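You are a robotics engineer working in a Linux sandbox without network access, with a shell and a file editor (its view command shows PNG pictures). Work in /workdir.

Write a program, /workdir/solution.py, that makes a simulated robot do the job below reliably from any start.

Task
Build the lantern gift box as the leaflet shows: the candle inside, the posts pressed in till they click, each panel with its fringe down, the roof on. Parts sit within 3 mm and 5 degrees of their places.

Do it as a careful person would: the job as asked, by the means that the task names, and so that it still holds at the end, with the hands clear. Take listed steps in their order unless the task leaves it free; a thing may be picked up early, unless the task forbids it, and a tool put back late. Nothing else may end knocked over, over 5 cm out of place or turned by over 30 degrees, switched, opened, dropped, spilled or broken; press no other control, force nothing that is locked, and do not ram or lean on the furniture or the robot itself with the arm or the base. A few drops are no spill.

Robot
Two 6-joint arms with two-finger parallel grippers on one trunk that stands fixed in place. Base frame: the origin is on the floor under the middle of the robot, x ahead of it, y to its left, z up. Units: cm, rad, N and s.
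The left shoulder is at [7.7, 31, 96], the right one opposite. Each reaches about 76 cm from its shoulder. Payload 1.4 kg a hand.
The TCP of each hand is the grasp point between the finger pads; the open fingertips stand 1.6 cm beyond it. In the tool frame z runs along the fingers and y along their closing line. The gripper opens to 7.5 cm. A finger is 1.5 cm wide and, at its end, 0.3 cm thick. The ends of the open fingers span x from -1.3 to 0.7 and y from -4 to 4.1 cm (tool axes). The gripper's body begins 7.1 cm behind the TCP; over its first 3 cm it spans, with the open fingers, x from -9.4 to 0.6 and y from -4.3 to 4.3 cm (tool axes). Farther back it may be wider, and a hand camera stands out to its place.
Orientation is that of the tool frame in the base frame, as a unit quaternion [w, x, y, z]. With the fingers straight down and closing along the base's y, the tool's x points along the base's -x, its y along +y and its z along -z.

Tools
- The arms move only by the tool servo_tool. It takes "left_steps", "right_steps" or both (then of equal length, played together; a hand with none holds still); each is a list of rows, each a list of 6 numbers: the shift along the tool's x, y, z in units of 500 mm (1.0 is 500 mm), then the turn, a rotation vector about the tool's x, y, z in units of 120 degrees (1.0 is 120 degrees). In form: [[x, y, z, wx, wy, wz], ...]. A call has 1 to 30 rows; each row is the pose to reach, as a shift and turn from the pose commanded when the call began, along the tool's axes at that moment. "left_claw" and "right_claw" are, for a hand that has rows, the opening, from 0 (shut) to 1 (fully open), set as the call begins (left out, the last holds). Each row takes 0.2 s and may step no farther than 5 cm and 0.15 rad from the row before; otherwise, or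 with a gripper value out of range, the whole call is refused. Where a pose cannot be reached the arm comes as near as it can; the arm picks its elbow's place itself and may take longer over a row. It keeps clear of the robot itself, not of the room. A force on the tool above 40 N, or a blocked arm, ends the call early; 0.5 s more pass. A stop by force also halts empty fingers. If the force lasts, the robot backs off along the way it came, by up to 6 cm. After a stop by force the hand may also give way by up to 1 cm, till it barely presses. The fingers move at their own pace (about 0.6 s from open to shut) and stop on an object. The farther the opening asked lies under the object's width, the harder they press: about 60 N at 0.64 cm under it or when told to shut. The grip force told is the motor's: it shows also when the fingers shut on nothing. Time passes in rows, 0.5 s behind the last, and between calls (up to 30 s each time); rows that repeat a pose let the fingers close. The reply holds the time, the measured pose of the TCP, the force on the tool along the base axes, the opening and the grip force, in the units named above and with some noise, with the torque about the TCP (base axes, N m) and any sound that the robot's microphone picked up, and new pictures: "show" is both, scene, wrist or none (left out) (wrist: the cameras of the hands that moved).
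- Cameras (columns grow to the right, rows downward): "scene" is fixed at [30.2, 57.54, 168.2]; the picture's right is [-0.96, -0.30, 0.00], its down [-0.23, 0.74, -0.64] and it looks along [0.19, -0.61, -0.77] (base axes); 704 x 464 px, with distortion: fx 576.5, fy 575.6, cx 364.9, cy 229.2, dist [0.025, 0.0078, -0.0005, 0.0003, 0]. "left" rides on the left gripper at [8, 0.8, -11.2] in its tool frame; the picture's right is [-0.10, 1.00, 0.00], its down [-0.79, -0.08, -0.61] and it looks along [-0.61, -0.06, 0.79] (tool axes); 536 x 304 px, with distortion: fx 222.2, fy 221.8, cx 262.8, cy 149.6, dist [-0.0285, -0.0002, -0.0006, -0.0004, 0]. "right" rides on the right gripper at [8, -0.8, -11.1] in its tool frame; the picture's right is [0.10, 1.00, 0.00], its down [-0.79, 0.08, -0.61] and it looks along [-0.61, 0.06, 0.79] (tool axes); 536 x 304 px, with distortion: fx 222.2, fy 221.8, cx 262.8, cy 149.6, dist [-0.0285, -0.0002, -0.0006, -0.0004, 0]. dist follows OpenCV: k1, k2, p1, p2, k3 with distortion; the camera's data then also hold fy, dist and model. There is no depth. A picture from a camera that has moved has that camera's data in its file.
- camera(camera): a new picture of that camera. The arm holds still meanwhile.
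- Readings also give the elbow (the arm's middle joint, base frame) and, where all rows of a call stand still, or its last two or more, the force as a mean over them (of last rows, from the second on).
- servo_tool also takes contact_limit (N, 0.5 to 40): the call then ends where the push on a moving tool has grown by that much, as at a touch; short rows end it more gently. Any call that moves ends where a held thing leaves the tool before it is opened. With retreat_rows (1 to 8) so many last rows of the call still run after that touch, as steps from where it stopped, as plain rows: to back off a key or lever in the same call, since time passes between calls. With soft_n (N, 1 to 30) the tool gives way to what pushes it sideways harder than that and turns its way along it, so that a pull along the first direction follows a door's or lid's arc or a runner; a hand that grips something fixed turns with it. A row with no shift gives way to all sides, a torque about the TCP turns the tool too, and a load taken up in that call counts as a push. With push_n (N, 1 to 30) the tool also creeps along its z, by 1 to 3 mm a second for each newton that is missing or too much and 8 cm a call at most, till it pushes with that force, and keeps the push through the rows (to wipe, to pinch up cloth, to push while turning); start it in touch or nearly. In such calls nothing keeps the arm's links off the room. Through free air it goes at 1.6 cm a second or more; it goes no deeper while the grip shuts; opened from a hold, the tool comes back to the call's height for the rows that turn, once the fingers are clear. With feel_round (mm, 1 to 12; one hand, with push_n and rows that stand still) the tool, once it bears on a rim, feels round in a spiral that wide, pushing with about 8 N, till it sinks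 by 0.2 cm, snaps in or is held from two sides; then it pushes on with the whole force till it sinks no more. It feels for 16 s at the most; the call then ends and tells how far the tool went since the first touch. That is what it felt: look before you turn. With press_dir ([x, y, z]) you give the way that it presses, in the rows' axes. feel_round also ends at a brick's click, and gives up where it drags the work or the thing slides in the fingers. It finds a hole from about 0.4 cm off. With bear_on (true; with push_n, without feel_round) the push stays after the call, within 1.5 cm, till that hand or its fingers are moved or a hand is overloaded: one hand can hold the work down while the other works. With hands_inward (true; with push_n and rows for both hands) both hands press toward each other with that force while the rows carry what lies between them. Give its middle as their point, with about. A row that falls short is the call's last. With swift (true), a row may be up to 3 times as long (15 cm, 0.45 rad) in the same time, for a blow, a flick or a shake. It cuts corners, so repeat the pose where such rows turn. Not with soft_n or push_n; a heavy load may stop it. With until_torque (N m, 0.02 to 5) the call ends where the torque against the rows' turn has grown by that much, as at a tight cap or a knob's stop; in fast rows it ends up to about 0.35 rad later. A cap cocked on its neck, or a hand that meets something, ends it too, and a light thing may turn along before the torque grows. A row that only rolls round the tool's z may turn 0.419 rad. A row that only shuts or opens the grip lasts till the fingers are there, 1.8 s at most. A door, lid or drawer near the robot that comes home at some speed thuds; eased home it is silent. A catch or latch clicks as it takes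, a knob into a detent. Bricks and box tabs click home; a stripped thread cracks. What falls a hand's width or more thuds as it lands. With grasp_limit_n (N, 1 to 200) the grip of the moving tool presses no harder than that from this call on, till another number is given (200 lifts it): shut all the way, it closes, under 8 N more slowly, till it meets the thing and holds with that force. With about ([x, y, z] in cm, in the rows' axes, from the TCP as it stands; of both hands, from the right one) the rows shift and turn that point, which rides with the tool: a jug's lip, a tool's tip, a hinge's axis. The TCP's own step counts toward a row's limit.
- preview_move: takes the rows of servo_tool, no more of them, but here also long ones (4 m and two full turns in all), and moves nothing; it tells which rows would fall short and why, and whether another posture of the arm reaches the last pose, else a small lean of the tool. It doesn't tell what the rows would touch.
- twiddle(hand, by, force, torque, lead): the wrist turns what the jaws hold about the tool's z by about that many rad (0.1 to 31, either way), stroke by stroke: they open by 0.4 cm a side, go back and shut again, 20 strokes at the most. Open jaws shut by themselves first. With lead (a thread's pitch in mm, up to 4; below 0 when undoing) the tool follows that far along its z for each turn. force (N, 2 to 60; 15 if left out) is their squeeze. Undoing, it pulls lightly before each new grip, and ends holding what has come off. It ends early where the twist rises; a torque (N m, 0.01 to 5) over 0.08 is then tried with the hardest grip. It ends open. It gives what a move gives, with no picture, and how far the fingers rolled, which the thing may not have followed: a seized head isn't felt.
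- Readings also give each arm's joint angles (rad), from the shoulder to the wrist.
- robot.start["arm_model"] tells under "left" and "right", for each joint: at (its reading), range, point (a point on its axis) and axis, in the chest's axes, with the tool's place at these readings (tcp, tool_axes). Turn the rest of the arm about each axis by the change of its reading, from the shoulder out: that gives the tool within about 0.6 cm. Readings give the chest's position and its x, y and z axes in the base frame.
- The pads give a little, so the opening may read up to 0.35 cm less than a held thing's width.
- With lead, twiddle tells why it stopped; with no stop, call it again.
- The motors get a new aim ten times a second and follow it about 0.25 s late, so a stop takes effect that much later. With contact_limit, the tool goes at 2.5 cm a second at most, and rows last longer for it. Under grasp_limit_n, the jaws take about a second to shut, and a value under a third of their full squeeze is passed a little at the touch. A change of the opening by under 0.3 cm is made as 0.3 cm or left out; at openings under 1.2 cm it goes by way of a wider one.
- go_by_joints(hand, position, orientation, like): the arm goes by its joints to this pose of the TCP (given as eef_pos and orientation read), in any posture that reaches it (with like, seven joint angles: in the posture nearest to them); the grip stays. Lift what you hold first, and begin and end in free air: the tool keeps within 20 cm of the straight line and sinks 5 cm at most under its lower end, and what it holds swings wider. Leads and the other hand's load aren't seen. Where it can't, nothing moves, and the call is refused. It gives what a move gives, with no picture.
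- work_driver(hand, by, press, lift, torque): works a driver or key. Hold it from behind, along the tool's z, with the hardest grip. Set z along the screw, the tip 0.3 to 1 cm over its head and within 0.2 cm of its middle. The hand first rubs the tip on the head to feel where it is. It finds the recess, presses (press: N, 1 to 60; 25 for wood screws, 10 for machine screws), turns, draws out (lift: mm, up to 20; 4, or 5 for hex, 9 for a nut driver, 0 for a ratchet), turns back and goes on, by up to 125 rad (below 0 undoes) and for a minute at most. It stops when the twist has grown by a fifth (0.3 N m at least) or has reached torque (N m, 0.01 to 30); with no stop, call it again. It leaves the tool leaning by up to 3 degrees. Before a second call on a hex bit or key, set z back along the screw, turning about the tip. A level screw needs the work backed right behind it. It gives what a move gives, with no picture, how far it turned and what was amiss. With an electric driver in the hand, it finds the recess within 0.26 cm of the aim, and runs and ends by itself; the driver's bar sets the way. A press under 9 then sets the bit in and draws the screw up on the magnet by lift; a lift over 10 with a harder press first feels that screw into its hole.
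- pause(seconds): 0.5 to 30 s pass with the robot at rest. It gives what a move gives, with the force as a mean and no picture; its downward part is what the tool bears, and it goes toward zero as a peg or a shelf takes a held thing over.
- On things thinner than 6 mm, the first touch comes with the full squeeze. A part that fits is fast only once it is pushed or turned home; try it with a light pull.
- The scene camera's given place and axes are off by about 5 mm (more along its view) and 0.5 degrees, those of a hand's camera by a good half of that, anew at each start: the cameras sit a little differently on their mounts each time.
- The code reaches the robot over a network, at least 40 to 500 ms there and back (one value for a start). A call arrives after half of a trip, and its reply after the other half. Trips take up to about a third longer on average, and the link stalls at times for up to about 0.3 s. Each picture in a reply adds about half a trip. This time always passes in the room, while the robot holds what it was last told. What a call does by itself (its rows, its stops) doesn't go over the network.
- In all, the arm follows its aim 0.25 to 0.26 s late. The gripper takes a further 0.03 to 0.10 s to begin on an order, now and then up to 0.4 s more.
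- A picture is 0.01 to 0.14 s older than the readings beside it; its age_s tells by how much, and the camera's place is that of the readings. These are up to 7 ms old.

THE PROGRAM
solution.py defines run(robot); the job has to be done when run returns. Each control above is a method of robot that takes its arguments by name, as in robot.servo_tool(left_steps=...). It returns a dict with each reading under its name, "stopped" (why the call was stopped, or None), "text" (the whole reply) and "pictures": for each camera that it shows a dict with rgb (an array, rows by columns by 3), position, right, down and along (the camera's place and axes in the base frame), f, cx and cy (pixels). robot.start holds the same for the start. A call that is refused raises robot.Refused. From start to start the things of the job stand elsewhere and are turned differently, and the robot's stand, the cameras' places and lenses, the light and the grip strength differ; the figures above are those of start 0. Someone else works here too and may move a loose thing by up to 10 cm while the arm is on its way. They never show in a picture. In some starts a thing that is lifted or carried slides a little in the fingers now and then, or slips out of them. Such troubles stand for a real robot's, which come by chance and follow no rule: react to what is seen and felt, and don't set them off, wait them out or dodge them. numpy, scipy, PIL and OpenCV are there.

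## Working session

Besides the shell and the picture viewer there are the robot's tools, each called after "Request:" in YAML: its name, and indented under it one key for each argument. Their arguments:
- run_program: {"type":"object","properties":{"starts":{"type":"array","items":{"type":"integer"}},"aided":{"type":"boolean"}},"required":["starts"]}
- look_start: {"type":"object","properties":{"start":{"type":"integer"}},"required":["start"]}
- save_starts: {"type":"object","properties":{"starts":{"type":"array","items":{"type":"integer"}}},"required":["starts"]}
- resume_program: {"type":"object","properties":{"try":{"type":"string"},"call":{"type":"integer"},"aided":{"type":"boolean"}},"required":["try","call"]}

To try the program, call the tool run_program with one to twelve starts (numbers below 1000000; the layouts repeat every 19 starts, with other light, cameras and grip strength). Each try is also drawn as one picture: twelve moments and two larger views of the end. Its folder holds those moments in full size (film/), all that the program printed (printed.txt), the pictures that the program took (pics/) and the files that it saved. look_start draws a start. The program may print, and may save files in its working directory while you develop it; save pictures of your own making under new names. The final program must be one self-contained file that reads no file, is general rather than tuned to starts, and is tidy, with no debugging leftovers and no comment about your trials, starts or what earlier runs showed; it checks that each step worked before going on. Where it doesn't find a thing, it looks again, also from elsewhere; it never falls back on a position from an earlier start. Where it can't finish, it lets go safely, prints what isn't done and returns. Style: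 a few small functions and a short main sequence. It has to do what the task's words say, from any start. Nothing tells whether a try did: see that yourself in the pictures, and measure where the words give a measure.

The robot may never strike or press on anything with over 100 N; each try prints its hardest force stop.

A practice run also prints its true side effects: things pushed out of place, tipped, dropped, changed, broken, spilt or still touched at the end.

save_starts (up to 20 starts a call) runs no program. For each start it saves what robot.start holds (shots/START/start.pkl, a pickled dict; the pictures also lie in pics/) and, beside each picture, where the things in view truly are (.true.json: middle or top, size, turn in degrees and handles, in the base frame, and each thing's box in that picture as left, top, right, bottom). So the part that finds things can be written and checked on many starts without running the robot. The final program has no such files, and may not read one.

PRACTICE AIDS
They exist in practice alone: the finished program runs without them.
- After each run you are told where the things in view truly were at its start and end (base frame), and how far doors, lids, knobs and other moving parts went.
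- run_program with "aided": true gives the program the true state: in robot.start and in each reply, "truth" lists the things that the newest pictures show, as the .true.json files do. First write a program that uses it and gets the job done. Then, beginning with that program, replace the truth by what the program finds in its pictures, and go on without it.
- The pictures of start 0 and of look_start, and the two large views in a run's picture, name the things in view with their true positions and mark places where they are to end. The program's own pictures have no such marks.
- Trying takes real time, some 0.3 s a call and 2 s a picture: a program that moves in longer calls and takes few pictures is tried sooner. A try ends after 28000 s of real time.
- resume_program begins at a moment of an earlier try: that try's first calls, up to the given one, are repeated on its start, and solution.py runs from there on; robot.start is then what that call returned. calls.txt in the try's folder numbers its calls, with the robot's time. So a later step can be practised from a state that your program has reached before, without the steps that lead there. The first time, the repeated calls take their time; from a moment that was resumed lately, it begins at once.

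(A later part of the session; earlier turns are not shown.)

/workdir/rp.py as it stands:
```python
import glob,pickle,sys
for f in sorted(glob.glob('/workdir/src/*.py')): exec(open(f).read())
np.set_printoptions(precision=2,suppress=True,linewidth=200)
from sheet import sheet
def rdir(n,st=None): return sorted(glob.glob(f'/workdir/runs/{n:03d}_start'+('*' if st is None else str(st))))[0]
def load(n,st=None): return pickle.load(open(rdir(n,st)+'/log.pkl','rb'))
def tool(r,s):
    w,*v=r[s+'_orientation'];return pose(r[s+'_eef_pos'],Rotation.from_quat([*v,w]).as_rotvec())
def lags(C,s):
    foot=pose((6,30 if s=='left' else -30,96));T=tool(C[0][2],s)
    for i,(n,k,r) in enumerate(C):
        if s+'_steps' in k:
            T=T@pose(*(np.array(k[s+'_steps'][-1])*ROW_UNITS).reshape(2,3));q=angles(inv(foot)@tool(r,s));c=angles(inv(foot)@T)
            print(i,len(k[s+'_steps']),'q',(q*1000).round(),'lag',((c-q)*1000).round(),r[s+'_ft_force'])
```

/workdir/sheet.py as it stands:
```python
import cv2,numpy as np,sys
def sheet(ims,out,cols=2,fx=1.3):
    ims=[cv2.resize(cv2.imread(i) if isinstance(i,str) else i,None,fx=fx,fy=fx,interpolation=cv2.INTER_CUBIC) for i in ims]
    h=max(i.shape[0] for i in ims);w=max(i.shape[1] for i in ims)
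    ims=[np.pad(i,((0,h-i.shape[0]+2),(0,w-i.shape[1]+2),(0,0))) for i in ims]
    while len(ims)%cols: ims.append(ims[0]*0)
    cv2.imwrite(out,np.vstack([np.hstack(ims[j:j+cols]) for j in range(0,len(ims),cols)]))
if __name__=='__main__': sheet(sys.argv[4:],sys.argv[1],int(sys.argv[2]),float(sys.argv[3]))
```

```bash
cd /workdir && cat src/4_arm.py src/5_bench.py
```

```text
# ---------------------------------------------------------------- arms

LINKS = [(0, 0, 0), (2, 0, 0), (0, 0, 26.4), (-6, 0, 24.5), (0, 0, 7.4), (0, 0, 0)]
AXES = np.array([Z, Y, Y, Y, -X, Z])
TCP, HAND_MIDDLE, HAND_EYE = pose((4.4, 0, 16.63)), (-4.4, 0, -12), (8, 0, -11.2)
LOWEST, HIGHEST = np.array([-2.4, -1.4, .4, -1.53, -1.53, -2.05]), np.array([2.4, 2.05, 3.05, 1.53, 1.53, 2.05])
STIFFNESS = np.array([80, 80, 80, 10, 10, 10]) * 100
WOBBLE = free(.1, .003)
RUN_UP = np.array([.02, -.02, -.02, .04, -.03, .03])
ROW_UNITS = np.repeat([50, 2 * np.pi / 3], 3)


def frames(q):
    """The frames of the six joints and of the tool, from the arm's foot."""
    chain = [np.eye(4)]
    for link, axis, angle in zip(LINKS, AXES, q):
        chain.append(chain[-1] @ pose(link, axis * angle))
    return np.array(chain[1:] + [chain[-1] @ TCP])


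def angles(T):
    wrist = (T @ inv(TCP))[:3, 3]
    swing = np.arctan2(wrist[1], wrist[0])
    R = pose(turn=-swing * Z)[:3, :3] @ T[:3, :3]
    side, pitch = np.arcsin(R[1, 2].clip(-1, 1)), np.arctan2(R[0, 2], -R[2, 2])
    out = norm(wrist[:2]) - LINKS[1][0] - LINKS[4][2] * np.sin(pitch)
    up = wrist[2] + LINKS[4][2] * np.cos(pitch)
    upper, fore = norm(LINKS[2]), norm(LINKS[3])
    bend = np.arccos(np.clip((out ** 2 + up ** 2 - upper ** 2 - fore ** 2) / (2 * upper * fore), -1, 1))
    shoulder = np.arctan2(out, up) - np.arctan2(fore * np.sin(bend), upper + fore * np.cos(bend))
    elbow = bend + np.arctan2(-LINKS[3][0], LINKS[3][2])
    return np.array([swing, shoulder, elbow, np.pi - pitch - shoulder - elbow, side, np.arctan2(R[1, 0], R[1, 1])])


def levers(q, point):
    """How a point of the tool frame moves with each joint."""
    chain = frames(q)
    axes = np.einsum('nij,nj->ni', chain[:6, :3, :3], AXES)
    return np.cross(axes, moved(chain[6], np.array(point)) - chain[:6, :3, 3])


def leeway(q):
    """How far the joints are from their ends, or the hand's camera from the trunk."""
    ahead, _, up = moved(frames(q)[6], np.array(HAND_EYE))
    return min((q - LOWEST).min(), (HIGHEST - q).min(), max(ahead - 13.5, up + 9) / 25)


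def pressing(q, point, force):
    """The aim at which the springy joints press a point of the tool frame down with this force."""
    return q - force * levers(q, point)[:, 2] / STIFFNESS


def between(a, b, step):
    """Motor angles from a to b, so close that the tool goes at most a step from one to the next."""
    change = twist(inv(frames(a)[6]) @ frames(b)[6])
    if norm(change[:3]) < step and norm(change[3:]) < .035 * step + .01 and abs(b - a).max() < .2:
        return [b]
    return between(a, (a + b) / 2, step) + between((a + b) / 2, b, step)


def pointing(heading, lean):
    """The tool with its fingers down, leaning so that they point toward the heading."""
    return pose(turn=heading * Z) @ pose(turn=(np.pi - lean) * Y)


def camera_pose(picture):
    T = pose(picture['position'])
    T[:3, :3] = Rotation.from_matrix(np.c_[picture['right'], picture['down'], picture['along']]).as_matrix()
    return T


@lru_cache
def hand_solids(opening, margin):
    """Fingers, knuckles, wrist and body in the tool frame."""
    def finger(side, z, far, thick):
        middle = ((.7 + far) / 2, side * (opening + thick) / 2)
        return ring(.7 - far + 2 * margin, thick + 2 * margin, z, middle)

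    fingers = [Solid(finger(side, -7.1, -7, 2.2), finger(side, 1.6 + margin, -.75, .3), HAND) for side in (1, -1)]
    return fingers + [box(5.4, opening + 4.4, -7.1, -4.5, HAND, at=(-6.7, 0)), box(8, 8, -26, -10, HAND, at=(-4.4, 0)),
                      box(10 + 2 * margin, max(10, opening + 5), -10, margin - 7.1, HAND, at=(-4.4, 0))]


class Arm:
    """An arm whose true pose follows from its motor angles and the errors in the filter."""

    def __init__(self, robot, state, side):
        self.robot, self.state, self.side = robot, state, side
        self.foot = pose(np.add(robot.start['chest position'], (6, 30 if side == 'left' else -30, 0)))
        self.slot = state.add((.03,) * 3 + (.06,) * 3 + (3e-4,) * 6 + free(1, .01) + WOBBLE)
        self.q = np.zeros(6)
        self.read(robot.start)
        self.command, self.lag, self.load, self.move, self.snapped = self.q, np.zeros(6), None, None, False
        mount = inv(self.foot @ frames(self.q)[6]) @ camera_pose(robot.start['pictures'][side])
        self.camera = Thing(state, 'camera', self, mount, free(.25, .005))

    def read(self, reply):
        w, *vector = reply[self.side + '_orientation']
        q = angles(inv(self.foot) @ pose(reply[self.side + '_eef_pos'], Rotation.from_quat([*vector, w]).as_rotvec()))
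        self.state.fade(slice(self.slot.stop - 6, self.slot.stop), np.exp(-norm(q - self.q) / .7), WOBBLE)
        self.q, self.opening = q, reply[self.side + '_width']

    def errors(self, q):
        """What the joints, the foot and the tool are off by near these motor angles."""
        offset, flex, foot, tool = self.state.x[self.slot].reshape(4, 6)
        return offset + flex * levers(q, HAND_MIDDLE)[:, 2], self.foot @ pose(foot[:3], foot[3:]), pose(tool[:3], tool[3:])

    def pose(self, q=None):
        q = self.q if q is None else q
        joints, foot, tool = self.errors(q)
        return foot @ frames(q + joints)[6] @ tool

    def plumb(self):
        """The tool's frame, turned about the fingers' closing line till it stands upright."""
        T = self.pose()
        return T @ pose(turn=np.arctan(T[2, 0] / T[2, 2]) * Y)

    def solve(self, T):
        joints, foot, tool = self.errors(angles(inv(self.foot) @ T))
        return angles(inv(foot) @ T @ inv(tool)) - joints

    def jacobian(self):
        offset, flex, foot, tool = np.arange(self.slot.start, self.slot.stop).reshape(4, 6)
        joints, base, _ = self.errors(self.q)
        J = np.zeros((6, len(self.state.x)))
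        J[:, offset] = np.transpose([adjoint(T)[:, 3:] @ axis for T, axis in zip(base @ frames(self.q + joints), AXES)])
        J[:, flex] = J[:, offset] * levers(self.q, HAND_MIDDLE)[:, 2]
        J[:, foot], J[:, tool] = adjoint(base), adjoint(self.pose())
        return J

    def call(self, rows, **options):
        """Sends rows to the robot. Returns why it stopped early, if it did."""
        reply = self.robot.servo_tool(**{self.side + '_steps': rows}, **options)
        self.read(reply)
        self.reply = reply
        self.snapped |= 'snap' in reply.get('heard', '')
        stopped = reply['stopped'] or ('out of reach' if 'reach' in reply['text'] else None)
        if stopped:
            self.command = self.q if 'measured' in stopped else self.q + self.lag
        if self.load and self.opening < .4 * WAYS[self.load.kind].width and not options.get(self.side + '_claw'):
            raise Trouble(f'the {self.load.kind} slipped out')
        return stopped

    def follow(self, path, step=3.5, **options):
        """Moves through these motor angles. Returns why it stopped early, if it did."""
        commands = [self.command]
        for q in path:
            commands += between(commands[-1], np.clip(q + self.lag, LOWEST, HIGHEST), step)
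        for first in range(1, len(commands), 30):
            part, back = commands[first:first + 30], inv(frames(self.command)[6])
            self.command = part[-1]
            stopped = self.call([(twist(back @ frames(q)[6]) / ROW_UNITS).tolist() for q in part], **options)
            if stopped:
                return stopped
        return None

    def aim(self):
        return self.pose(self.command - self.lag)

    def line(self, T, step=1.5, **options):
        start = self.aim()
        change = twist(inv(start) @ T)
        count = int(norm(change[:3]) / 1.2) + 1
        path = [self.solve(start @ pose(*(change * (i + 1) / count).reshape(2, 3))) for i in range(count)]
        return self.follow(path, step, **options)

    def held(self):
        return inv(self.pose()) @ self.load.pose() if self.load else np.eye(4)

    def miss(self, T):
        """How far the foot of the load, or the empty grip, is from where it would be with the tool at T."""
        points = moved(self.held(), self.load.foot) if self.load else np.array([4 * Y, -4 * Y])
        return norm((moved(T, points) - moved(self.pose(), points)) * (1, 1, .4), axis=1).max()

    def arrive(self, q):
        """Comes to rest with every joint arriving from the same side, so that friction always acts alike."""
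        stopped = 'out of reach' if leeway(q) < 0 else self.follow([q + RUN_UP * share for share in (1, 1, .6, .3, .1, 0, 0)])
        if stopped:
            raise Trouble(stopped)

    def settle(self, T, within):
        q = self.solve(T)
        for gain in (1, .7, .5):
            self.arrive(q)
            self.lag = np.clip(self.lag + gain * np.clip(q - self.q, -.02, .02), -.06, .06)
            if self.miss(T) < within:
                break

    def grip(self, opening, force=200):
        self.call([[0] * 6], **{self.side + '_claw': opening / 7.5}, grasp_limit_n=force)

    def press(self, force):
        self.follow([pressing(self.q, self.held()[:3, 3], share * force) for share in (.5, 1, 1, 1, .5, 0)])

    def feel(self):
        """Feels round for the hole under the load. Failing that, it lifts off and learns anew where it aims."""
        stopped = self.call([[0] * 6] * 3, push_n=10, feel_round=12, press_dir=(-self.pose()[2, :3]).tolist())
        if not stopped:
            self.command = self.q + self.lag
            self.line(raised(self.pose(), 4))
            self.arrive(self.command - self.lag)
            self.command = self.q + self.lag


# ---------------------------------------------------------------- the workbench: looking and moving about

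UPRIGHT = free(.04, .006)
SLIDE = np.array([.2, .04, .8, .01, .08, .02])
HAND_CAMERA = box(6, 5, -15, -9, HAND, at=(8.5, 0))
CELLS = grid(np.arange(30, 72, 11), np.arange(-50, 56, 11)) + TABLE * Z
LOOKOUTS = [(30, 30, -.3), (32, 16, -.9), (36, 12, .1), (30, 38, .3), (22, 24, -.2), (38, 28, -.6), (24, 8, -.6)]
Fit = namedtuple('Fit', 'score share local x P')


class Bench:
    """Both arms and all things on the table."""

    def __init__(self, robot):
        self.robot, self.state = robot, Filter()
        self.arms = [Arm(robot, self.state, side) for side in ('left', 'right')]
        self.camera = Thing(self.state, 'camera', None, camera_pose(robot.start['pictures']['scene']), free(.5, .009))
        self.base, self.stand, self.rack, self.roof, self.candle = self.loose = [
            Thing(self.state, kind) for kind in ('base', 'stand', 'rack', 'roof', 'candle')]
        self.posts = [Thing(self.state, 'post', self.stand, pose((x, y, 2.2)), UPRIGHT) for x, y in CORNERS * 2.8]
        self.panels = [Thing(self.state, 'panel', self.rack, pose((0, y, .8)), UPRIGHT) for y in (-5.55, -1.85, 1.85, 5.55)]
        self.stand.parts, self.rack.parts = self.posts, self.panels
        self.all, self.busy = self.loose + self.posts + self.panels, set(self.arms)

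    def things(self):
        return [thing for thing in self.all if not thing.root().lost]

    def group(self, root):
        return [thing for thing in self.all if thing.root() is root]

    def contents(self, holder):
        """What stands in a holder, from front to back."""
        return sorted(self.group(holder)[1:], key=lambda part: part.pose()[0, 3])

    def left(self, source):
        return [part for part in source.parts if self.base not in (part, part.parent)]

    def nearest(self, thing):
        return min(self.arms, key=lambda arm: norm((thing.pose() - arm.foot)[:2, 3]))

    def trial(self, view, root, spread, T=None, handicap=0):
        """What a fit would give if the thing had moved so much, or stood at T."""
        x, P, local, lost = self.state.x.copy(), self.state.P.copy(), root.local, root.lost
        if T is None:
            root.loosen(spread, root.parent and root.parent.plumb())
        else:
            root.put(None, T, spread)
        hits = fit(view, self.group(root), self.things())
        share = np.mean(hits) if len(hits) >= 15 else None
        result = Fit(share - handicap * (1 + 80 / len(hits)) if share else 0, share, root.local, self.state.x, self.state.P)
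        self.state.x, self.state.P, root.local, root.lost = x, P, local, lost
        return result

    def elsewhere(self, view, root):
        """Trials in the holes that the thing was over, and at the free places where the picture looks like it."""
        bodies = [(thing.solids, np.eye(4) if thing is root else thing.local) for thing in self.group(root)]
        taken = [thing.pose()[:3, 3] for thing in self.things() if thing.parent is None and thing is not root]
        cells = CELLS if root.local is None else CELLS[norm((CELLS - root.pose()[:3, 3])[:, :2], axis=1) < 25]
        places = [] if root in self.posts + self.panels else search(view, bodies, cells, PERIOD[root.kind], taken)
        return ([self.trial(view, root, flat(.15, .02), holder.pose() @ local, handicap=.1) for holder, local in root.holes]
                + [self.trial(view, root, flat(1, .1), T, handicap=.16) for score, T in places if score > .3])

    def follow(self, view, root):
        """Fits a thing and all that rides on it to the view, first as if it had kept still."""
        trials, bare = [], 1
        if not root.lost:
            spread = SLIDE if root.parent else np.array(flat(.6, .06))
            trials, bare = [self.trial(view, root, .03 * spread)], view.bare(self.group(root))
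            if trials[0].share is None:
                return
            if trials[0].share < (.88 if root.parent else .75):
                trials.append(self.trial(view, root, spread, handicap=.05))
        if not root.parent and bare > .12 and all(trial.score < .6 for trial in trials):
            trials += self.elsewhere(view, root)
        if root.parent: say('    trials', np.array([t.share for t in trials]))  #D
        best = max(trials, key=lambda trial: trial.score, default=None)
        if best and best.score > .4:
            root.lost, (_, root.seen, root.local, self.state.x, self.state.P) = False, best
        elif not root.parent and bare > .5:
            root.lost = True

    def look(self, arm=None):
        """Takes a picture and corrects all that it shows."""
        if arm:
            arm.call([[0] * 6], show='wrist')
        picture = arm.reply['pictures'][arm.side] if arm else self.robot.camera(camera='scene')['pictures']['scene']
        blinds = [(hand_solids(each.opening, .4), each.pose()) for each in self.arms]
        view = View(picture, arm.camera if arm else self.camera, blinds)
        for root in sorted((thing for thing in self.all if thing.root() is thing), key=lambda thing: thing.lost):
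            root.seen = None
            self.follow(view, root)
        return view

    def survey(self, arm, lookouts):
        side = np.sign(arm.foot[1, 3])
        for x, y, heading in lookouts:
            self.travel(arm, pose((x, side * y, 98)) @ pointing(side * heading, .35))
            self.look(arm)

    def locate(self, thing):
        """Looks for a lost thing from everywhere."""
        if thing.lost:
            self.rest()
            self.look()
        for arm, lookout in product(self.arms, LOOKOUTS):
            if thing.lost:
                self.survey(arm, [lookout])
        if thing.lost:
            raise Trouble(f'the {thing.kind} is nowhere to be seen')

    def obstacles(self, ignore):
        return [thing for thing in self.things() if thing not in ignore and thing.root().parent is None]

    def room(self, points, ignore=()):
        """How far these points are from all things on the table."""
        local = [(moved(inv(thing.pose()), points), thing.solids) for thing in self.obstacles(ignore)]
        return min((distance(at[norm(at, axis=1) < 16], solids) for at, solids in local), default=9)

    def hand_room(self, T, opening, ignore):
        """How far a hand at T is from all things on the table."""
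        edges = [moved(inv(T) @ thing.pose(), thing.outline[:, :3]) for thing in self.obstacles(ignore)]
        inward = distance(np.vstack(edges), hand_solids(opening, 0) + [HAND_CAMERA]) if edges else 9
        return min(inward, self.room(moved(T, hand_points(opening)), ignore))

    def move(self, arm, goal):
        """Goes up, across and down to the goal, no higher than it takes to clear everything."""
        start, points, routes = arm.aim(), hand_points(arm.opening), []
        sag = np.clip((start - arm.pose())[2, 3], 0, 3)
        if arm.load:
            points = np.vstack([points, moved(arm.held(), arm.load.outline[::2, :3])])
        for level in max(start[2, 3], goal[2, 3]) + np.arange(0, 22, 2):
            up, down = climb(arm, start, level), climb(arm, goal, level)[::-1]
            sweep = [moved(arm.pose(q), points) - sag * Z for q in [up[-1]] + between(up[-1], down[0], 3)]
            gap = min(min(self.room(at), at[:, 2].min() - TABLE + 1) for at in sweep)
            routes.append((gap, up[2::2] + [up[-1], down[0]] + down[1:]))
            if gap > 3:
                break
        self.busy.add(arm)
        stopped = arm.follow(max(routes, key=lambda route: route[0])[1])
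        if stopped:
            raise Trouble(stopped)

    def rest(self, but=None):
        """Parks the arms at the sides."""
        for arm in self.arms:
            if arm in self.busy and arm is not but:
                outward = pose(turn=.95 * np.sign(arm.foot[1, 3]) * Z)
                self.move(arm, arm.foot @ outward @ pose((27, 0, 4)) @ pointing(0, .35))
                self.busy.remove(arm)

    def travel(self, arm, goal):
        self.rest(but=arm)
        self.move(arm, goal)

    def witness(self, arm):
        """Looks at a load from its side with the other hand's camera, which shows how it has slid in the fingers."""
        other, T, views = self.arms[arm is self.arms[0]], arm.load.pose(), []
        for turn, away in product(np.arange(-.9, 1, .3), (22, 28, 34)):
            heading = np.arctan2(*(T - other.foot)[1::-1, 3]) + turn
            ahead = pose(turn=heading * Z)[:3, 0]
            goal = pose(T[:3, 3] - away * ahead + 13 * Z) @ pointing(heading, .6)
            if leeway(other.solve(goal)) > .1 and goal[0, 3] > 22:
                views.append((abs(ahead @ arm.pose()[:3, 1]) - .02 * away - .2 * abs(turn), goal))
        if views:
            other.grip(7.5)
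            self.move(other, max(views, key=lambda view: view[0])[1])
            for _ in range(3):
                arm.load.loosen(SLIDE + (.6, 0, 0, 0, 0, 0), arm.plumb())
                self.look(other)
                if (arm.load.seen or 0) > .8:
                    break

    def align(self, arm, goal, within):
        """Settles at a goal that depends on what is seen, till what is seen agrees."""
        for _ in range(4):
            arm.settle(goal(), within)
            self.look(arm)
            if arm.miss(goal()) < within:
                break


def climb(arm, T, level):
    """Motor angles that take the tool straight up to a level, leaning where it would else not reach."""
    path, foot = [arm.solve(T)], arm.held()[:3, 3]
    while T[2, 3] < level - .5:
        T = raised(T, 1.5)
        for _ in range(12):
            if leeway(arm.solve(T)) > .04:
                break
            pivot = pose(moved(T, foot))
            outward = np.cross(pivot[:3, 3] - arm.foot[:3, 3], Z)
            T = pivot @ pose(turn=.04 * outward / norm(outward)) @ inv(pivot) @ T
        else:
            break
        path.append(arm.solve(T))
    return path


@lru_cache
def hand_points(opening):
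    return np.vstack([solid.outline[::4, :3] for solid in hand_solids(opening, 0) + [HAND_CAMERA]])
```

```bash
cd /workdir && cat src/6_plan.py
```

```text
# ---------------------------------------------------------------- choosing how to take and where to put

ORDER = ('candle', 'stand', 'rack', 'roof')
SEATS = {'candle': [pose(FLOOR * Z)], 'roof': [pose((DECK + POST - RIM) * Z)],
         'stand': [pose((x, y, DECK)) for x, y in CORNERS * SOCKET], 'rack': [turn @ pose((0, SOCKET, DECK)) for turn in turns(4)]}
EASY = .5
Plan = namedtuple('Plan', 'cost arm part grasp seat action', defaults=[None] * 5)


def grasps(kind):
    """Tool poses in the part's frame, with their lean."""
    way = WAYS[kind]
    for turn, lean in product(turns(way.headings), np.radians(range(5, 62, 5))):
        if kind == 'base':
            for side in (4.25, -4.25):
                yield lean, turn @ pose((0, side, way.grip)) @ pointing(0, lean) @ pose((-.5 * np.sin(lean), 0, -1.6))
        else:
            yield lean, turn @ pose(way.grip * Z) @ pointing(0, lean)


def strain(arm, T, rise):
    """How awkward it is to work between this pose and so much above it."""
    postures = [arm.solve(T), arm.solve(raised(T, rise))]
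    spare = min(map(leeway, postures))
    if spare < .03:
        return np.inf
    return 2 * max(0, .15 - spare) + max(0, .95 - min(q[2] for q in postures)) + .05 * abs(postures[0][5])


def plan(bench, parts, seats, rise, force=0):
    """The easiest way to take one of the parts to one of the seats, which are poses in the room."""
    way, options, best = WAYS[parts[0].kind], [], Plan(np.inf)
    for arm, (lean, grasp) in product(bench.arms, grasps(parts[0].kind)):
        takes = [strain(arm, part.pose() @ grasp, way.approach) + .15 * sum(norm(grasp - bad) < .3 for bad in part.bad_grasps)
                 for part in parts]
        for seat in seats if min(takes) < np.inf else ():
            cost = abs(lean - way.lean) + strain(arm, seat @ grasp, rise)
            options += [Plan(cost + extra, arm, part, grasp, seat) for part, extra in zip(parts, takes)]
    for option in sorted(options, key=lambda option: option.cost):
        if option.cost >= best.cost:
            break
        if leeway(pressing(option.arm.solve(option.seat @ option.grasp), inv(option.grasp)[:3, 3], force)) < .03:
            continue
        gap = min(bench.hand_room(T @ option.grasp, way.opening, [option.part]) for T in (option.part.pose(), option.seat))
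        cost = option.cost + .3 * max(0, 1.2 - gap)
        if gap > .1 and cost < best.cost:
            best = option._replace(cost=cost)
    if not best.arm:
        raise Trouble(f'the {parts[0].kind} is out of reach')
    return best


def next_seat(bench, source):
    """The next free seat for a source's parts, in the base's frame. Posts go into the far sockets first."""
    taken = [part.local[:3, 3] for part in bench.contents(bench.base)]
    seats = [seat for seat in SEATS[source.kind] if all(norm(seat[:3, 3] - at) > 1 for at in taken)]
    far = max(seats, key=lambda seat: norm((bench.base.pose() @ seat - bench.nearest(source).foot)[:2, 3]))
    return far if source is bench.stand else seats[0]


def next_move(bench, source, place=None):
    """The move that takes a source to a place, or else the next one that its parts need.

    A holder is dragged by its front part, which then stays in it till last, to push it back by.
    """
    stored, way = bench.contents(source), WAYS[source.parts[0].kind]
    strays = [part for part in source.parts if not part.parent]
    if len(stored) == 1 and not strays and norm(source.drawn) > 3.5:
        place = pose(source.drawn * (2 / norm(source.drawn) - 1)) @ source.pose()
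    if place is not None and stored:
        move = plan(bench, stored[:1], [place @ stored[0].local], way.approach)
        return move._replace(cost=move.cost - .25, action=drag)
    if place is not None:
        move = plan(bench, [source], [place @ turn for turn in turns(way.symmetry)], 2.5)
        return move._replace(cost=move.cost - .6, action=carry)
    seats = [bench.base.pose() @ next_seat(bench, source) @ turn for turn in turns(way.symmetry)]
    parts = strays or stored[int(source.drawn.any()):] or stored
    move = plan(bench, parts, seats, way.sinks + 1.5, max(way.presses, default=0))
    return move._replace(seat=inv(bench.base.pose()) @ move.seat, action=install)


def vacant_places(bench, thing, near):
    """Places on the table with room around them, the nearest first."""
    group, places = bench.group(thing), []
    spots = grid(np.arange(33, 43, 1.5), np.arange(-39, 40, 1.5)) + TABLE * Z
    rooms = np.array([bench.room(thing.outline[::3, :3] + spot, group) for spot in spots])
    for i in np.argsort(norm(spots[:, :2] - near, axis=1) + 6 * np.maximum(0, 3.5 - rooms)):
        if rooms[i] > 1 and all(norm(spots[i] - place[:3, 3]) > 5 for place in places):
            places.append(pose(spots[i]))
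    return places


def detours(bench, source):
    """Where a source may be put to make the work easier, with what that counts. A panel only pulls across its slot."""
    T = source.pose()
    if source is bench.base:
        yield from ((0, place) for place in vacant_places(bench, source, (36, 0))[:7])
        return
    yield 0, None
    if source in source.parts:
        yield from ((.1, place) for place in vacant_places(bench, source, (36, bench.nearest(source).foot[1, 3] * .8))[:5])
    elif len(bench.contents(source)) > 1 and all(part.parent for part in source.parts):
        directions = ([-T[:3, 1] * np.sign(T[0, 1])] if source is bench.rack
                      else [pose(turn=angle * Z)[:3, 0] for angle in np.radians([215, 145, 180, 260, 100])])
        for length, direction in product((4, 7, 10, 14), directions):
            sweep = [moved(pose(share * length * direction) @ T, source.outline[::3, :3]) for share in (.5, 1.1)]
            if bench.room(np.vstack(sweep), bench.group(source)) > 1.5:
                yield .03 + .008 * length, pose(length * direction) @ T


def rehearse(model, kind, place, limit):
    """Plays a source's moves through on a model. Returns the cost of the hardest one, and the model."""
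    source, worst = getattr(model, kind), 0
    while worst < limit and (place is not None or model.left(source)):
        move, place = next_move(model, source, place), None
        worst, change = max(worst, move.cost), move.seat @ inv(move.part.pose())
        if move.action is install:
            move.part.parent, move.part.local = model.base, move.seat
        else:
            source.local, source.drawn = change @ source.local, source.drawn + change[:3, 3]
    for later in ORDER if kind == 'base' else ():
        if worst < limit:
            cost, _, model = easiest(model, later, limit)
            worst = max(worst, cost)
    return worst, model


def easiest(bench, kind, limit=np.inf):
    """The first detour that makes the work easy, or else the best one: its cost, its place and the model after it."""
    best = None
    for extra, place in detours(bench, getattr(bench, kind)):
        with suppress(Trouble):
            cost, model = rehearse(deepcopy(bench, {id(bench.robot): None}), kind, place, limit - extra)
            if cost + extra < limit:
                best, limit = (cost + extra, place, model), cost + extra - .04
        if limit < EASY:
            break
    if not best:
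        raise Trouble(f'the {kind} is out of reach')
    return best
```

```bash
cd /workdir && cat src/7_job.py
```

```text
# ---------------------------------------------------------------- taking and putting

GRIPPED = (.07, .015, .07, .004, .015, .01)
AIMS = [0 * X] + [.075 * k ** .5 * pose(turn=2.4 * k * Z)[:3, 0] for k in range(9)]


def take(bench, move):
    """Closes the fingers on a part. Returns how far the part was off the planned grasp."""
    arm, part, grasp = move.arm, move.part, move.grasp
    way, root, planned = WAYS[part.kind], part.root(), part.pose()
    arm.move = move

    def above():
        if root.lost or norm(part.pose()[:3, 3] - planned[:3, 3]) > 4:
            raise Trouble(f'the {root.kind} has moved')
        return raised(part.pose() @ grasp, way.approach)

    arm.grip(way.opening)
    bench.travel(arm, above())
    bench.look(arm)
    bench.align(arm, above, way.tolerance)
    if not root.seen:
        root.lost = True
    arm.line(raised(above(), -way.approach - (part is bench.base)))
    bench.look(arm)
    if part is bench.base:
        arm.line(arm.pose())
    if root.lost or norm((inv(arm.pose()) @ part.pose() @ grasp)[:2, 3]) > 3 * way.tolerance:
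        part.bad_grasps.append(grasp)
        raise Trouble(f'the {part.kind} is not between the fingers')
    arm.grip(0, way.squeeze)
    off = twist(inv(arm.pose()) @ part.pose() @ grasp)
    say('  took', part.kind, arm.opening, off * [1, 1, 1, 57, 57, 57])  #D
    if abs(arm.opening - way.width) > min(.35, .6 * way.width):
        part.bad_grasps.append(grasp)
        raise Trouble(f'the fingers missed the {part.kind}')
    return pose(off[:3] * (1, 0, 1), off[3:] * Y)


def lift(bench, move):
    arm, part, off = move.arm, move.part, take(bench, move)
    part.put(arm, off @ inv(move.grasp), free(0, 0))
    part.loosen(GRIPPED, arm.plumb())
    arm.load = part
    arm.line(raised(part.pose() @ move.grasp, 2.5), step=1)
    bench.look(arm)


def withdraw(arm):
    way, arm.load = WAYS[arm.move.part.kind], None
    arm.grip(way.opening)
    arm.line(raised(arm.pose(), way.approach + 1))


def put_down(bench, arm, place):
    """Stands the load on the table."""
    part, tool = arm.load, place @ inv(arm.held())
    bench.travel(arm, raised(tool, 2.5))
    arm.settle(raised(tool, 1.2), .4)
    arm.line(raised(tool, -.8))
    T = part.pose()
    part.put(None, pose((*T[:2, 3], TABLE), yaw(T) * Z), flat(.4, .04))
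    withdraw(arm)
    bench.look(arm)


def carry(bench, move):
    if not move.arm.load:
        lift(bench, move)
    put_down(bench, move.arm, move.seat)


def drag(bench, move):
    """Slides a holder over the table by one of the parts that stand in it."""
    arm, handle, holder = move.arm, move.part, move.part.parent
    shift = (move.seat - handle.pose())[:3, 3]
    take(bench, move)
    start, home = arm.pose(), holder.pose()
    arm.line(pose(shift * (1 + 1.2 / norm(shift))) @ arm.aim(), step=1)
    arm.line(arm.pose())
    T = arm.pose() @ inv(start) @ home
    holder.put(None, pose((*T[:2, 3], TABLE), yaw(T) * Z), flat(.7, .07))
    handle.loosen((.2 * (holder is bench.rack), 0, 0, 0, 0, 0))
    withdraw(arm)
    bench.look(arm)
    holder.drawn = holder.drawn + (holder.pose() - home)[:3, 3]


def set_in(bench, arm, holder, seat):
    """Sets the load into a seat in a holder's frame, and tells if it went in. Each miss corrects the next aim."""
    part, way, start = arm.load, WAYS[arm.load.kind], holder.pose()
    if holder is not bench.base:
        way = way._replace(sinks=1.5, entered=.4, presses=())

    def tool(height):
        if holder.lost or norm((holder.pose() - start)[:3, 3]) > 2.5:
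            raise Trouble(f'the {holder.kind} has moved')
        return holder.pose() @ seat @ pose(aim - drift + height * Z) @ inv(arm.held())

    def offset():
        return (moved(inv(holder.pose() @ seat) @ part.pose(), part.foot) - part.foot).mean(0)

    def entered():
        return offset()[2] < way.sinks - way.entered

    rel = lambda: twist(inv(holder.pose() @ seat) @ part.pose()) * [1, 1, 1, 57, 57, 57]  #D
    aim = drift = 0 * Z
    part.holes.append((holder, seat))
    bench.travel(arm, tool(way.sinks + 2.5))
    bench.look(arm)
    for aim in AIMS:
        bench.align(arm, lambda: tool(way.sinks + .6), .12)
        arm.snapped = False
        say('  hover', rel(), 'aim', aim[:2], 'drift', drift[:2])  #D
        arm.line(tool(way.sinks - 2 * way.entered), step=.4)
        say('  down', rel())  #D
        miss = (offset() - aim).clip(-.25, .25) * (1, 1, 0)
        if way.presses and not entered() and abs(miss).max() < .25:
            arm.feel()
            say('  felt', rel(), arm.snapped)  #D
        elif entered():
            arm.line(tool(0 if way.presses else -.6), contact_limit=10)
        for force in way.presses:
            if entered() and not arm.snapped:
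                arm.press(force)
                say('  press', force, rel(), arm.snapped)  #D
        holder.loosen(flat(.15, .01))
        part.loosen(GRIPPED, arm.plumb())
        bench.look(arm)
        say('  end', rel())  #D
        if arm.snapped if way.presses else abs(offset()).max() < .45:
            leave(bench, arm, holder, seat)
            return True
        arm.line(raised(arm.pose(), max(0, way.sinks + 1.2 - offset()[2])))
        bench.witness(arm)
        if holder is bench.base and norm((arm.held() @ arm.move.grasp)[:3, 3] * (2, 1, 1)) > 2:
            break
        drift = drift + .6 * miss
    return False


def leave(bench, arm, holder, seat):
    """Lets go of a seated part and checks that it stays."""
    part = arm.load
    part.put(holder, seat, free(.08, .01))
    withdraw(arm)
    bench.look(arm)
    say('  left at', bench.state.x[part.slot] * [1, 1, 1, 57, 57, 57], part.match)  #D
    if part.match is not None and part.match < .4:
        part.lose()
        raise Trouble(f'the {part.kind} did not stay in its place')


def put_away(bench, arm):
    """Frees the hand: a post or panel goes back into its holder, all else onto the table."""
    part = arm.load
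    if part and (part in bench.loose or not set_in(bench, arm, *part.holes[0])):
        place = vacant_places(bench, part, (36, .8 * arm.foot[1, 3]))[0]
        put_down(bench, arm, place @ pose(turn=yaw(part.pose()) * Z))


def install(bench, move):
    if not move.arm.load:
        lift(bench, move)
    if not set_in(bench, move.arm, bench.base, move.seat):
        put_away(bench, move.arm)
        raise Trouble(f'the {move.part.kind} does not go in')


def back_off(bench):
    """Takes the hands up and out of the way, and notes what has left them."""
    for arm in bench.arms:
        if arm.load and arm.opening < .4 * WAYS[arm.load.kind].width:
            arm.load.lose()
            arm.load = None
        if arm in bench.busy:
            if not arm.load:
                arm.grip(min(arm.opening + 1.5, 7.5))
            arm.follow(climb(arm, arm.pose(), min(arm.pose()[2, 3] + 9, 100)))
            bench.look(arm)


def persist(bench, step):
    """Does a step, and after a trouble looks again and tries anew."""
    for attempts_left in (3, 2, 1, 0):
        try:
            return step()
        except Trouble as trouble:
            say('TROUBLE', trouble)  #D
            back_off(bench)
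            if not attempts_left:
                raise


# ---------------------------------------------------------------- the job

def advance(bench, source):
    """Makes the next move with a source, or carries on with the one whose part is in the hand."""
    for thing in [bench.base, source] + source.parts:
        bench.locate(thing.root())
    begun = [arm.move for arm in bench.arms if arm.load]
    move = begun[0] if begun else next_move(bench, source, easiest(bench, source.kind)[1])
    tell_plan(move)  #D
    move.action(bench, move)


def finish(bench, source):
    """Brings the base to its work place, or installs the parts of another source."""
    for _ in range(len(source.parts) + 5):
        persist(bench, lambda: advance(bench, source))
        if not bench.left(source):
            return
    raise Trouble(f'the {source.kind} does not get within reach')


def build(bench):
    bench.rest()
    bench.look()
    for arm in bench.arms:
        bench.survey(arm, LOOKOUTS[:3])
    for thing in bench.loose:
        bench.locate(thing)
    for kind in ('base', *ORDER):
        finish(bench, getattr(bench, kind))


def run(robot):
    bench = Bench(robot)
    try:
        build(bench)
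    except (Trouble, robot.Refused) as trouble:
        missing = [part.kind for kind in ORDER for part in bench.left(getattr(bench, kind))]
        print(f'Stopped: {trouble}. Not done: {", ".join(missing)}.')
    for arm in bench.arms:
        with suppress(Trouble, robot.Refused):
            persist(bench, lambda: put_away(bench, arm))
    with suppress(Trouble, robot.Refused):
        bench.rest()
    bench.look()  #D
```

```bash
cd /workdir && cat dbg.py && cat tr.py && cat brief.sh && cat ev.py && ls runs | tail -30
```

```text
# ================= development only
import pickle, time, traceback
np.set_printoptions(precision=2, suppress=True, linewidth=200)
OUT = open('out.txt', 'w'); CALLS = []
def say(*a): OUT.write(' '.join(f'{x:.2f}' if isinstance(x, float) else str(x) for x in a) + '\n'); OUT.flush()
NAMES = dict(base='lantern base', stand='lantern post', rack='lantern panel', roof='lantern roof', candle='battery candle')
class Spy:
    def __init__(s, robot):
        s.r, s.start, s.Refused, s.truth = robot, robot.start, robot.Refused, {}; CALLS.append(('start', {}, robot.start)); s.note(robot.start)
    def note(s, r):
        T = r.get('truth') or []
        if isinstance(T, dict): T = T.get('things', [])
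        for n in set(t['name'] for t in T): s.truth[n] = [t for t in T if t['name'] == n]
    def __getattr__(s, name):
        def call(**k):
            r = getattr(s.r, name)(**k); CALLS.append((name, k, r)); s.note(r)
            extra = {a: b for a, b in r.items() if not (a in ('stopped', 'text', 'clock', 'truth', 'pictures') or a.startswith(('left', 'right', 'chest')))}
            extra.pop('taken', 0); extra.pop('stops so far', 0)
            if r['stopped'] or extra: say('   !', len(CALLS) - 1, r['stopped'], extra)
            return r
        return call
def overlay(v, things, fx=1.5):
    im = cv2.resize(np.clip(v.image[..., ::-1] * 255, 0, 255).astype(np.uint8), None, fx=fx, fy=fx, interpolation=cv2.INTER_CUBIC)
    bodies = v.blinds + [(t.solids, t.pose()) for t in things]
    for t in things:
        e = Edges(v, t, bodies)
        if not len(e.index): continue
        u, _ = e.locate(); off, cl = e.measure(u, 2)
        for a, ok in zip(u, (abs(off) < 1) & (cl > .3)): cv2.circle(im, tuple((((a + .5) * fx - .5) * 16).astype(int)), 11, (0, 255, 0) if ok else (255, 0, 255), -1, cv2.LINE_AA, 4)
    return im
SHOTS = []; SNAPS = {}
def nodes(b): return b.arms + [b.camera] + [a.camera for a in b.arms] + b.all
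def freeze(b):
    N = nodes(b); ix = lambda t: None if t is None else N.index(t)
    return dict(x=b.state.x, P=b.state.P, busy=[ix(a) for a in b.busy], more=[(t.drawn, [(ix(h), l) for h, l in t.holes]) for t in N[2:]], moves=[a.move and (ix(a.move.part), a.move.grasp, a.move.seat, a.move.action.__name__) for a in b.arms], things=[(ix(t.parent), t.local, t.lost) for t in N[2:]], arms=[(a.q, a.command, a.lag, a.opening, ix(a.load)) for a in b.arms])
def restore(b, d):
    N = nodes(b); get = lambda i: None if i is None else N[i]
    b.state.x, b.state.P, b.busy = d['x'], d['P'], {get(i) for i in d['busy']}
    for t, (p, l, lost) in zip(N[2:], d['things']): t.parent, t.local, t.lost = get(p), l, lost
    for a, (q, c, l, o, i) in zip(b.arms, d['arms']): a.q, a.command, a.lag, a.opening, a.load = q, c, l, o, get(i)
    for t, (drawn, holes) in zip(N[2:], d.get('more', [])): t.drawn, t.holes = drawn, [(get(h), l) for h, l in holes] or t.holes
    for a, m in zip(b.arms, d.get('moves', [])): a.move = m and Plan(0, a, get(m[0]), m[1], m[2], globals()[m[3]])
def thaw(robot, folder, n):
    C, _, S = pickle.load(open(f'/workdir/runs/{folder}/log.pkl', 'rb')); now = robot.start
    robot.start = C[0][2]; b = Bench(robot); robot.start = now; restore(b, pickle.loads(S[n]))
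    return b
_look = Bench.look
def look(self, arm=None, *a, **k):
    v = _look(self, arm, *a, **k); n = len(CALLS) - 1
    cv2.imwrite(f'o{n:03d}.jpg', overlay(v, self.things()))
    SHOTS.append((n, v.camera.pose(), v.blinds and [(e.opening, e.pose()) for e in self.arms], [(t.kind, t.pose(), self.things().index(t.root()), isinstance(t.parent, Arm)) for t in self.things()]))
    SNAPS[n] = pickle.dumps(freeze(self))
    say('  look', n, arm.side[0] if arm else 's', ' '.join(t.kind[:2] + ('LOST' if t.lost else f'{t.seen:.2f}') for t in self.all if t.root() is t and (t.seen is not None or t.lost)),
        *[w for a in self.arms if a.load for w in ['held', twist(a.held() @ inv(a.load.local)) * [1, 1, 1, 57, 57, 57]]])
    return v
Bench.look = look
_settle = Arm.settle
def settle(self, T, *a, **k):
    n = len(CALLS); s = _settle(self, T, *a, **k); say('  settle', len(CALLS) - 1, 'x%d' % (len(CALLS) - n), self.miss(T)); return s
Arm.settle = settle
def tell_plan(p): say('PLAN', len(CALLS) - 1, 't%d' % CALLS[-1][2].get('clock', 0), p.part.kind, p.arm.side, p.cost, 'lean %d' % round(np.degrees(np.arccos(-p.grasp[2, 2]))), p.action.__name__, p.part.pose()[:2, 3], p.seat[:2, 3])
def place_by_truth(b):
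    for t in b.loose:
        L = b.robot.truth.get(NAMES[t.kind])
        if L: c = np.mean([a['centre'] for a in L], 0); t.put(None, pose([c[0], c[1], 74], Z * np.radians(L[0]['yaw'])), flat(.5, .03))
def tell(b, *kinds):
    for k in kinds:
        say('   true', k, [(t['centre'], t['yaw'], t['tilt']) for t in b.robot.truth.get(NAMES.get(k, 'lantern ' + k), [])])
_run = run
def run(robot):
    try: _run(Spy(robot))
    except Exception: say(traceback.format_exc()); raise
    finally:
        say('calls', len(CALLS), 'clock', CALLS[-1][2].get('clock'), 'cpu', time.process_time())
        pickle.dump((CALLS, SHOTS, SNAPS), open('log.pkl', 'wb'))
# tr.py run start first last : true pose of the held part in the base's frame beside the estimate
exec(open('rp.py').read())
C,S,_=load(int(sys.argv[1]),int(sys.argv[2]));a,b=map(int,sys.argv[3:5]);base=None
for n,cam,arms,T in S:
    tr=C[n][2].get('truth') or [];tr=tr.get('things',[]) if isinstance(tr,dict) else tr
    for t in tr:
        if t['name']=='lantern base': base=t
    if not a<=n<=b: continue
    held=[t for t in T if t[3]]
    if not held: continue
    kind,P=held[0][:2];mid=moved(P,Z*dict(panel=4.85,post=4.3,candle=2.8,roof=3.5,base=1.2)[kind]);B=[t[1] for t in T if t[0]=='base'][0]
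    c=min([t for t in tr if kind in t['name'] and 'rack' not in t['name'] and 'stand' not in t['name']],key=lambda t:norm(t['centre']-mid),default=None)
    if c: print(n,'est',mid-B[:3,3],'yaw %.1f tilt %.1f'%(np.degrees(yaw(P)-yaw(B))%90,np.degrees(np.arccos(P[2,2]))),'true',np.array(c['centre'])-base['centre']+(0,0,1.2),(c['yaw']-base['yaw'])%90,c['tilt'],'base',base['centre'][:2],base['yaw'],C[n-1][2]['stopped'] and C[n-1][2]['stopped'][:30])
#!/bin/bash
# brief.sh run : one line per part
for d in /workdir/runs/*${1}_start${2:-*}; do echo "== $(basename $d)"; awk '/^PLAN/{if(l)print l; l=$2" "$4" "substr($5,1,1)$8($9=="install"?"":" "$9)":"} /hover/{l=l" H"} /felt/{l=l"f"} /press/{l=l"p"} /left at/{l=l" "$NF} /TROUBLE|Error|^calls|held thing|passed its/{if(l)print l; l=""; print substr($0,1,110)} END{print l}' $d/out.txt | paste -sd'|' ; done
# ev.py RUN [start]: outside events (things moved by others, slides in the fingers), from the truth in the log
exec(open('rp.py').read())
def things(r):
    T=r.get('truth') or []
    return T.get('things',[]) if isinstance(T,dict) else T
for d in sorted(glob.glob(f'runs/{int(sys.argv[1]):03d}_start'+(sys.argv[2] if sys.argv[2:] else '*'))):
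    try: C=pickle.load(open(d+'/log.pkl','rb'))[0]
    except Exception as e: print(d,'no log');continue
    last={};out=[];near={};rel=None
    for i,(n,k,r) in enumerate(C):
        if 'left_eef_pos' not in r: continue
        H={s:tool(r,s) for s in('left','right')}
        for name in last: near[name]=min([near[name]]+[norm(h[:3,3]-last[name][1]) for h in H.values()])
        for t in things(r):
            c=np.array(t['centre'])
            if t['name'] in('lantern base','battery candle','panel rack','post stand','lantern roof'):
                if t['name'] in last and norm(c-last[t['name']][1])>1.2 and near[t['name']]>(9.5 if t['name'] in('panel rack','post stand') else 6.5) and abs(c[2]-last[t['name']][1][2])<.3:
                    out.append(f"MOVED {t['name']} {last[t['name']][0]}-{i} {last[t['name']][1][:2]}->{c[:2]} yaw {last[t['name']][2]}->{t['yaw']}")
                last[t['name']]=(i,c,t['yaw']);near[t['name']]=min(norm(h[:3,3]-c) for h in H.values())
        if r.get('heard','') and 'thud' in r['heard']: out.append(f'thud {i}')
        if r['stopped'] and 'left the tool' in r['stopped']: out.append(f'LEFT {i}')
    prev=np.zeros(6)
    for l in open(d+'/out.txt'):
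        if 'took' in l: prev=np.zeros(6);kind=l.split()[1]
        if ' held [' in l:
            h=np.array(l.split('held [')[1].strip(' ]\n').split(),float)
            if abs(h-prev)[:3].max()>.25 or abs(h-prev)[3:].max()>2: out.append(f'slide {kind} {l.split()[1]} {h-prev}')
            prev=h
    print(d[5:],*out,sep='\n    ')
020_start108
020_start109
020_start113
020_start95
020_start97
021_start100
021_start102
021_start107
021_start108
021_start109
021_start113
021_start95
021_start97
022_start108
023_start100
024_start97
025_start97
026_start97
027_start114
027_start116
027_start117
027_start119
027_start121
027_start126
027_start127
027_start128
027_start133
027_start135
027_start138
027_start146
```

```bash
cd /workdir && cat e.py && cat rp.py && cat replay.py | head -80
```

```text
RESUME = [('021_start108', 307), ('021_start100', 313), ('021_start97', 335)]
def thawed(robot):
    import pickle
    for folder, n in RESUME:
        if abs(pickle.load(open(f'/workdir/runs/{folder}/log.pkl', 'rb'))[0][n][2]['clock'] - robot.start['clock']) < 12: break
    global Bench
    Bench = _Bench
    return thaw(robot, folder, n)
def build(bench):
    for kind in ORDER:
        if bench.left(getattr(bench, kind)): finish(bench, getattr(bench, kind))
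_run0 = run
def run(robot):
    global Bench, _Bench
    _Bench, Bench = Bench, thawed
    _run0(robot)
import glob,pickle,sys
for f in sorted(glob.glob('/workdir/src/*.py')): exec(open(f).read())
np.set_printoptions(precision=2,suppress=True,linewidth=200)
from sheet import sheet
def rdir(n,st=None): return sorted(glob.glob(f'/workdir/runs/{n:03d}_start'+('*' if st is None else str(st))))[0]
def load(n,st=None): return pickle.load(open(rdir(n,st)+'/log.pkl','rb'))
def tool(r,s):
    w,*v=r[s+'_orientation'];return pose(r[s+'_eef_pos'],Rotation.from_quat([*v,w]).as_rotvec())
def lags(C,s):
    foot=pose((6,30 if s=='left' else -30,96));T=tool(C[0][2],s)
    for i,(n,k,r) in enumerate(C):
        if s+'_steps' in k:
            T=T@pose(*(np.array(k[s+'_steps'][-1])*ROW_UNITS).reshape(2,3));q=angles(inv(foot)@tool(r,s));c=angles(inv(foot)@T)
            print(i,len(k[s+'_steps']),'q',(q*1000).round(),'lag',((c-q)*1000).round(),r[s+'_ft_force'])
# replay.py folder : runs the current solution.py on the logged replies of that try, in /tmp/rp
import sys,os,pickle,runpy
C=pickle.load(open(f'/workdir/runs/{sys.argv[1]}/log.pkl','rb'))[0]
class End(BaseException):pass
class R:
    start=C[0][2];i=0
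    class Refused(Exception):pass
    def __getattr__(s,n):
        def f(**k):
            s.i+=1
            if s.i>=len(C) or C[s.i][0]!=n or set(k)!=set(C[s.i][1]):print('diverged/ended at',s.i,n,list(k));raise End
            return C[s.i][2]
        return f
os.makedirs('/tmp/rp',exist_ok=True);os.system('rm -f /tmp/rp/*');os.chdir('/tmp/rp')
try: runpy.run_path('/workdir/solution.py')['run'](R())
except End: pass
```

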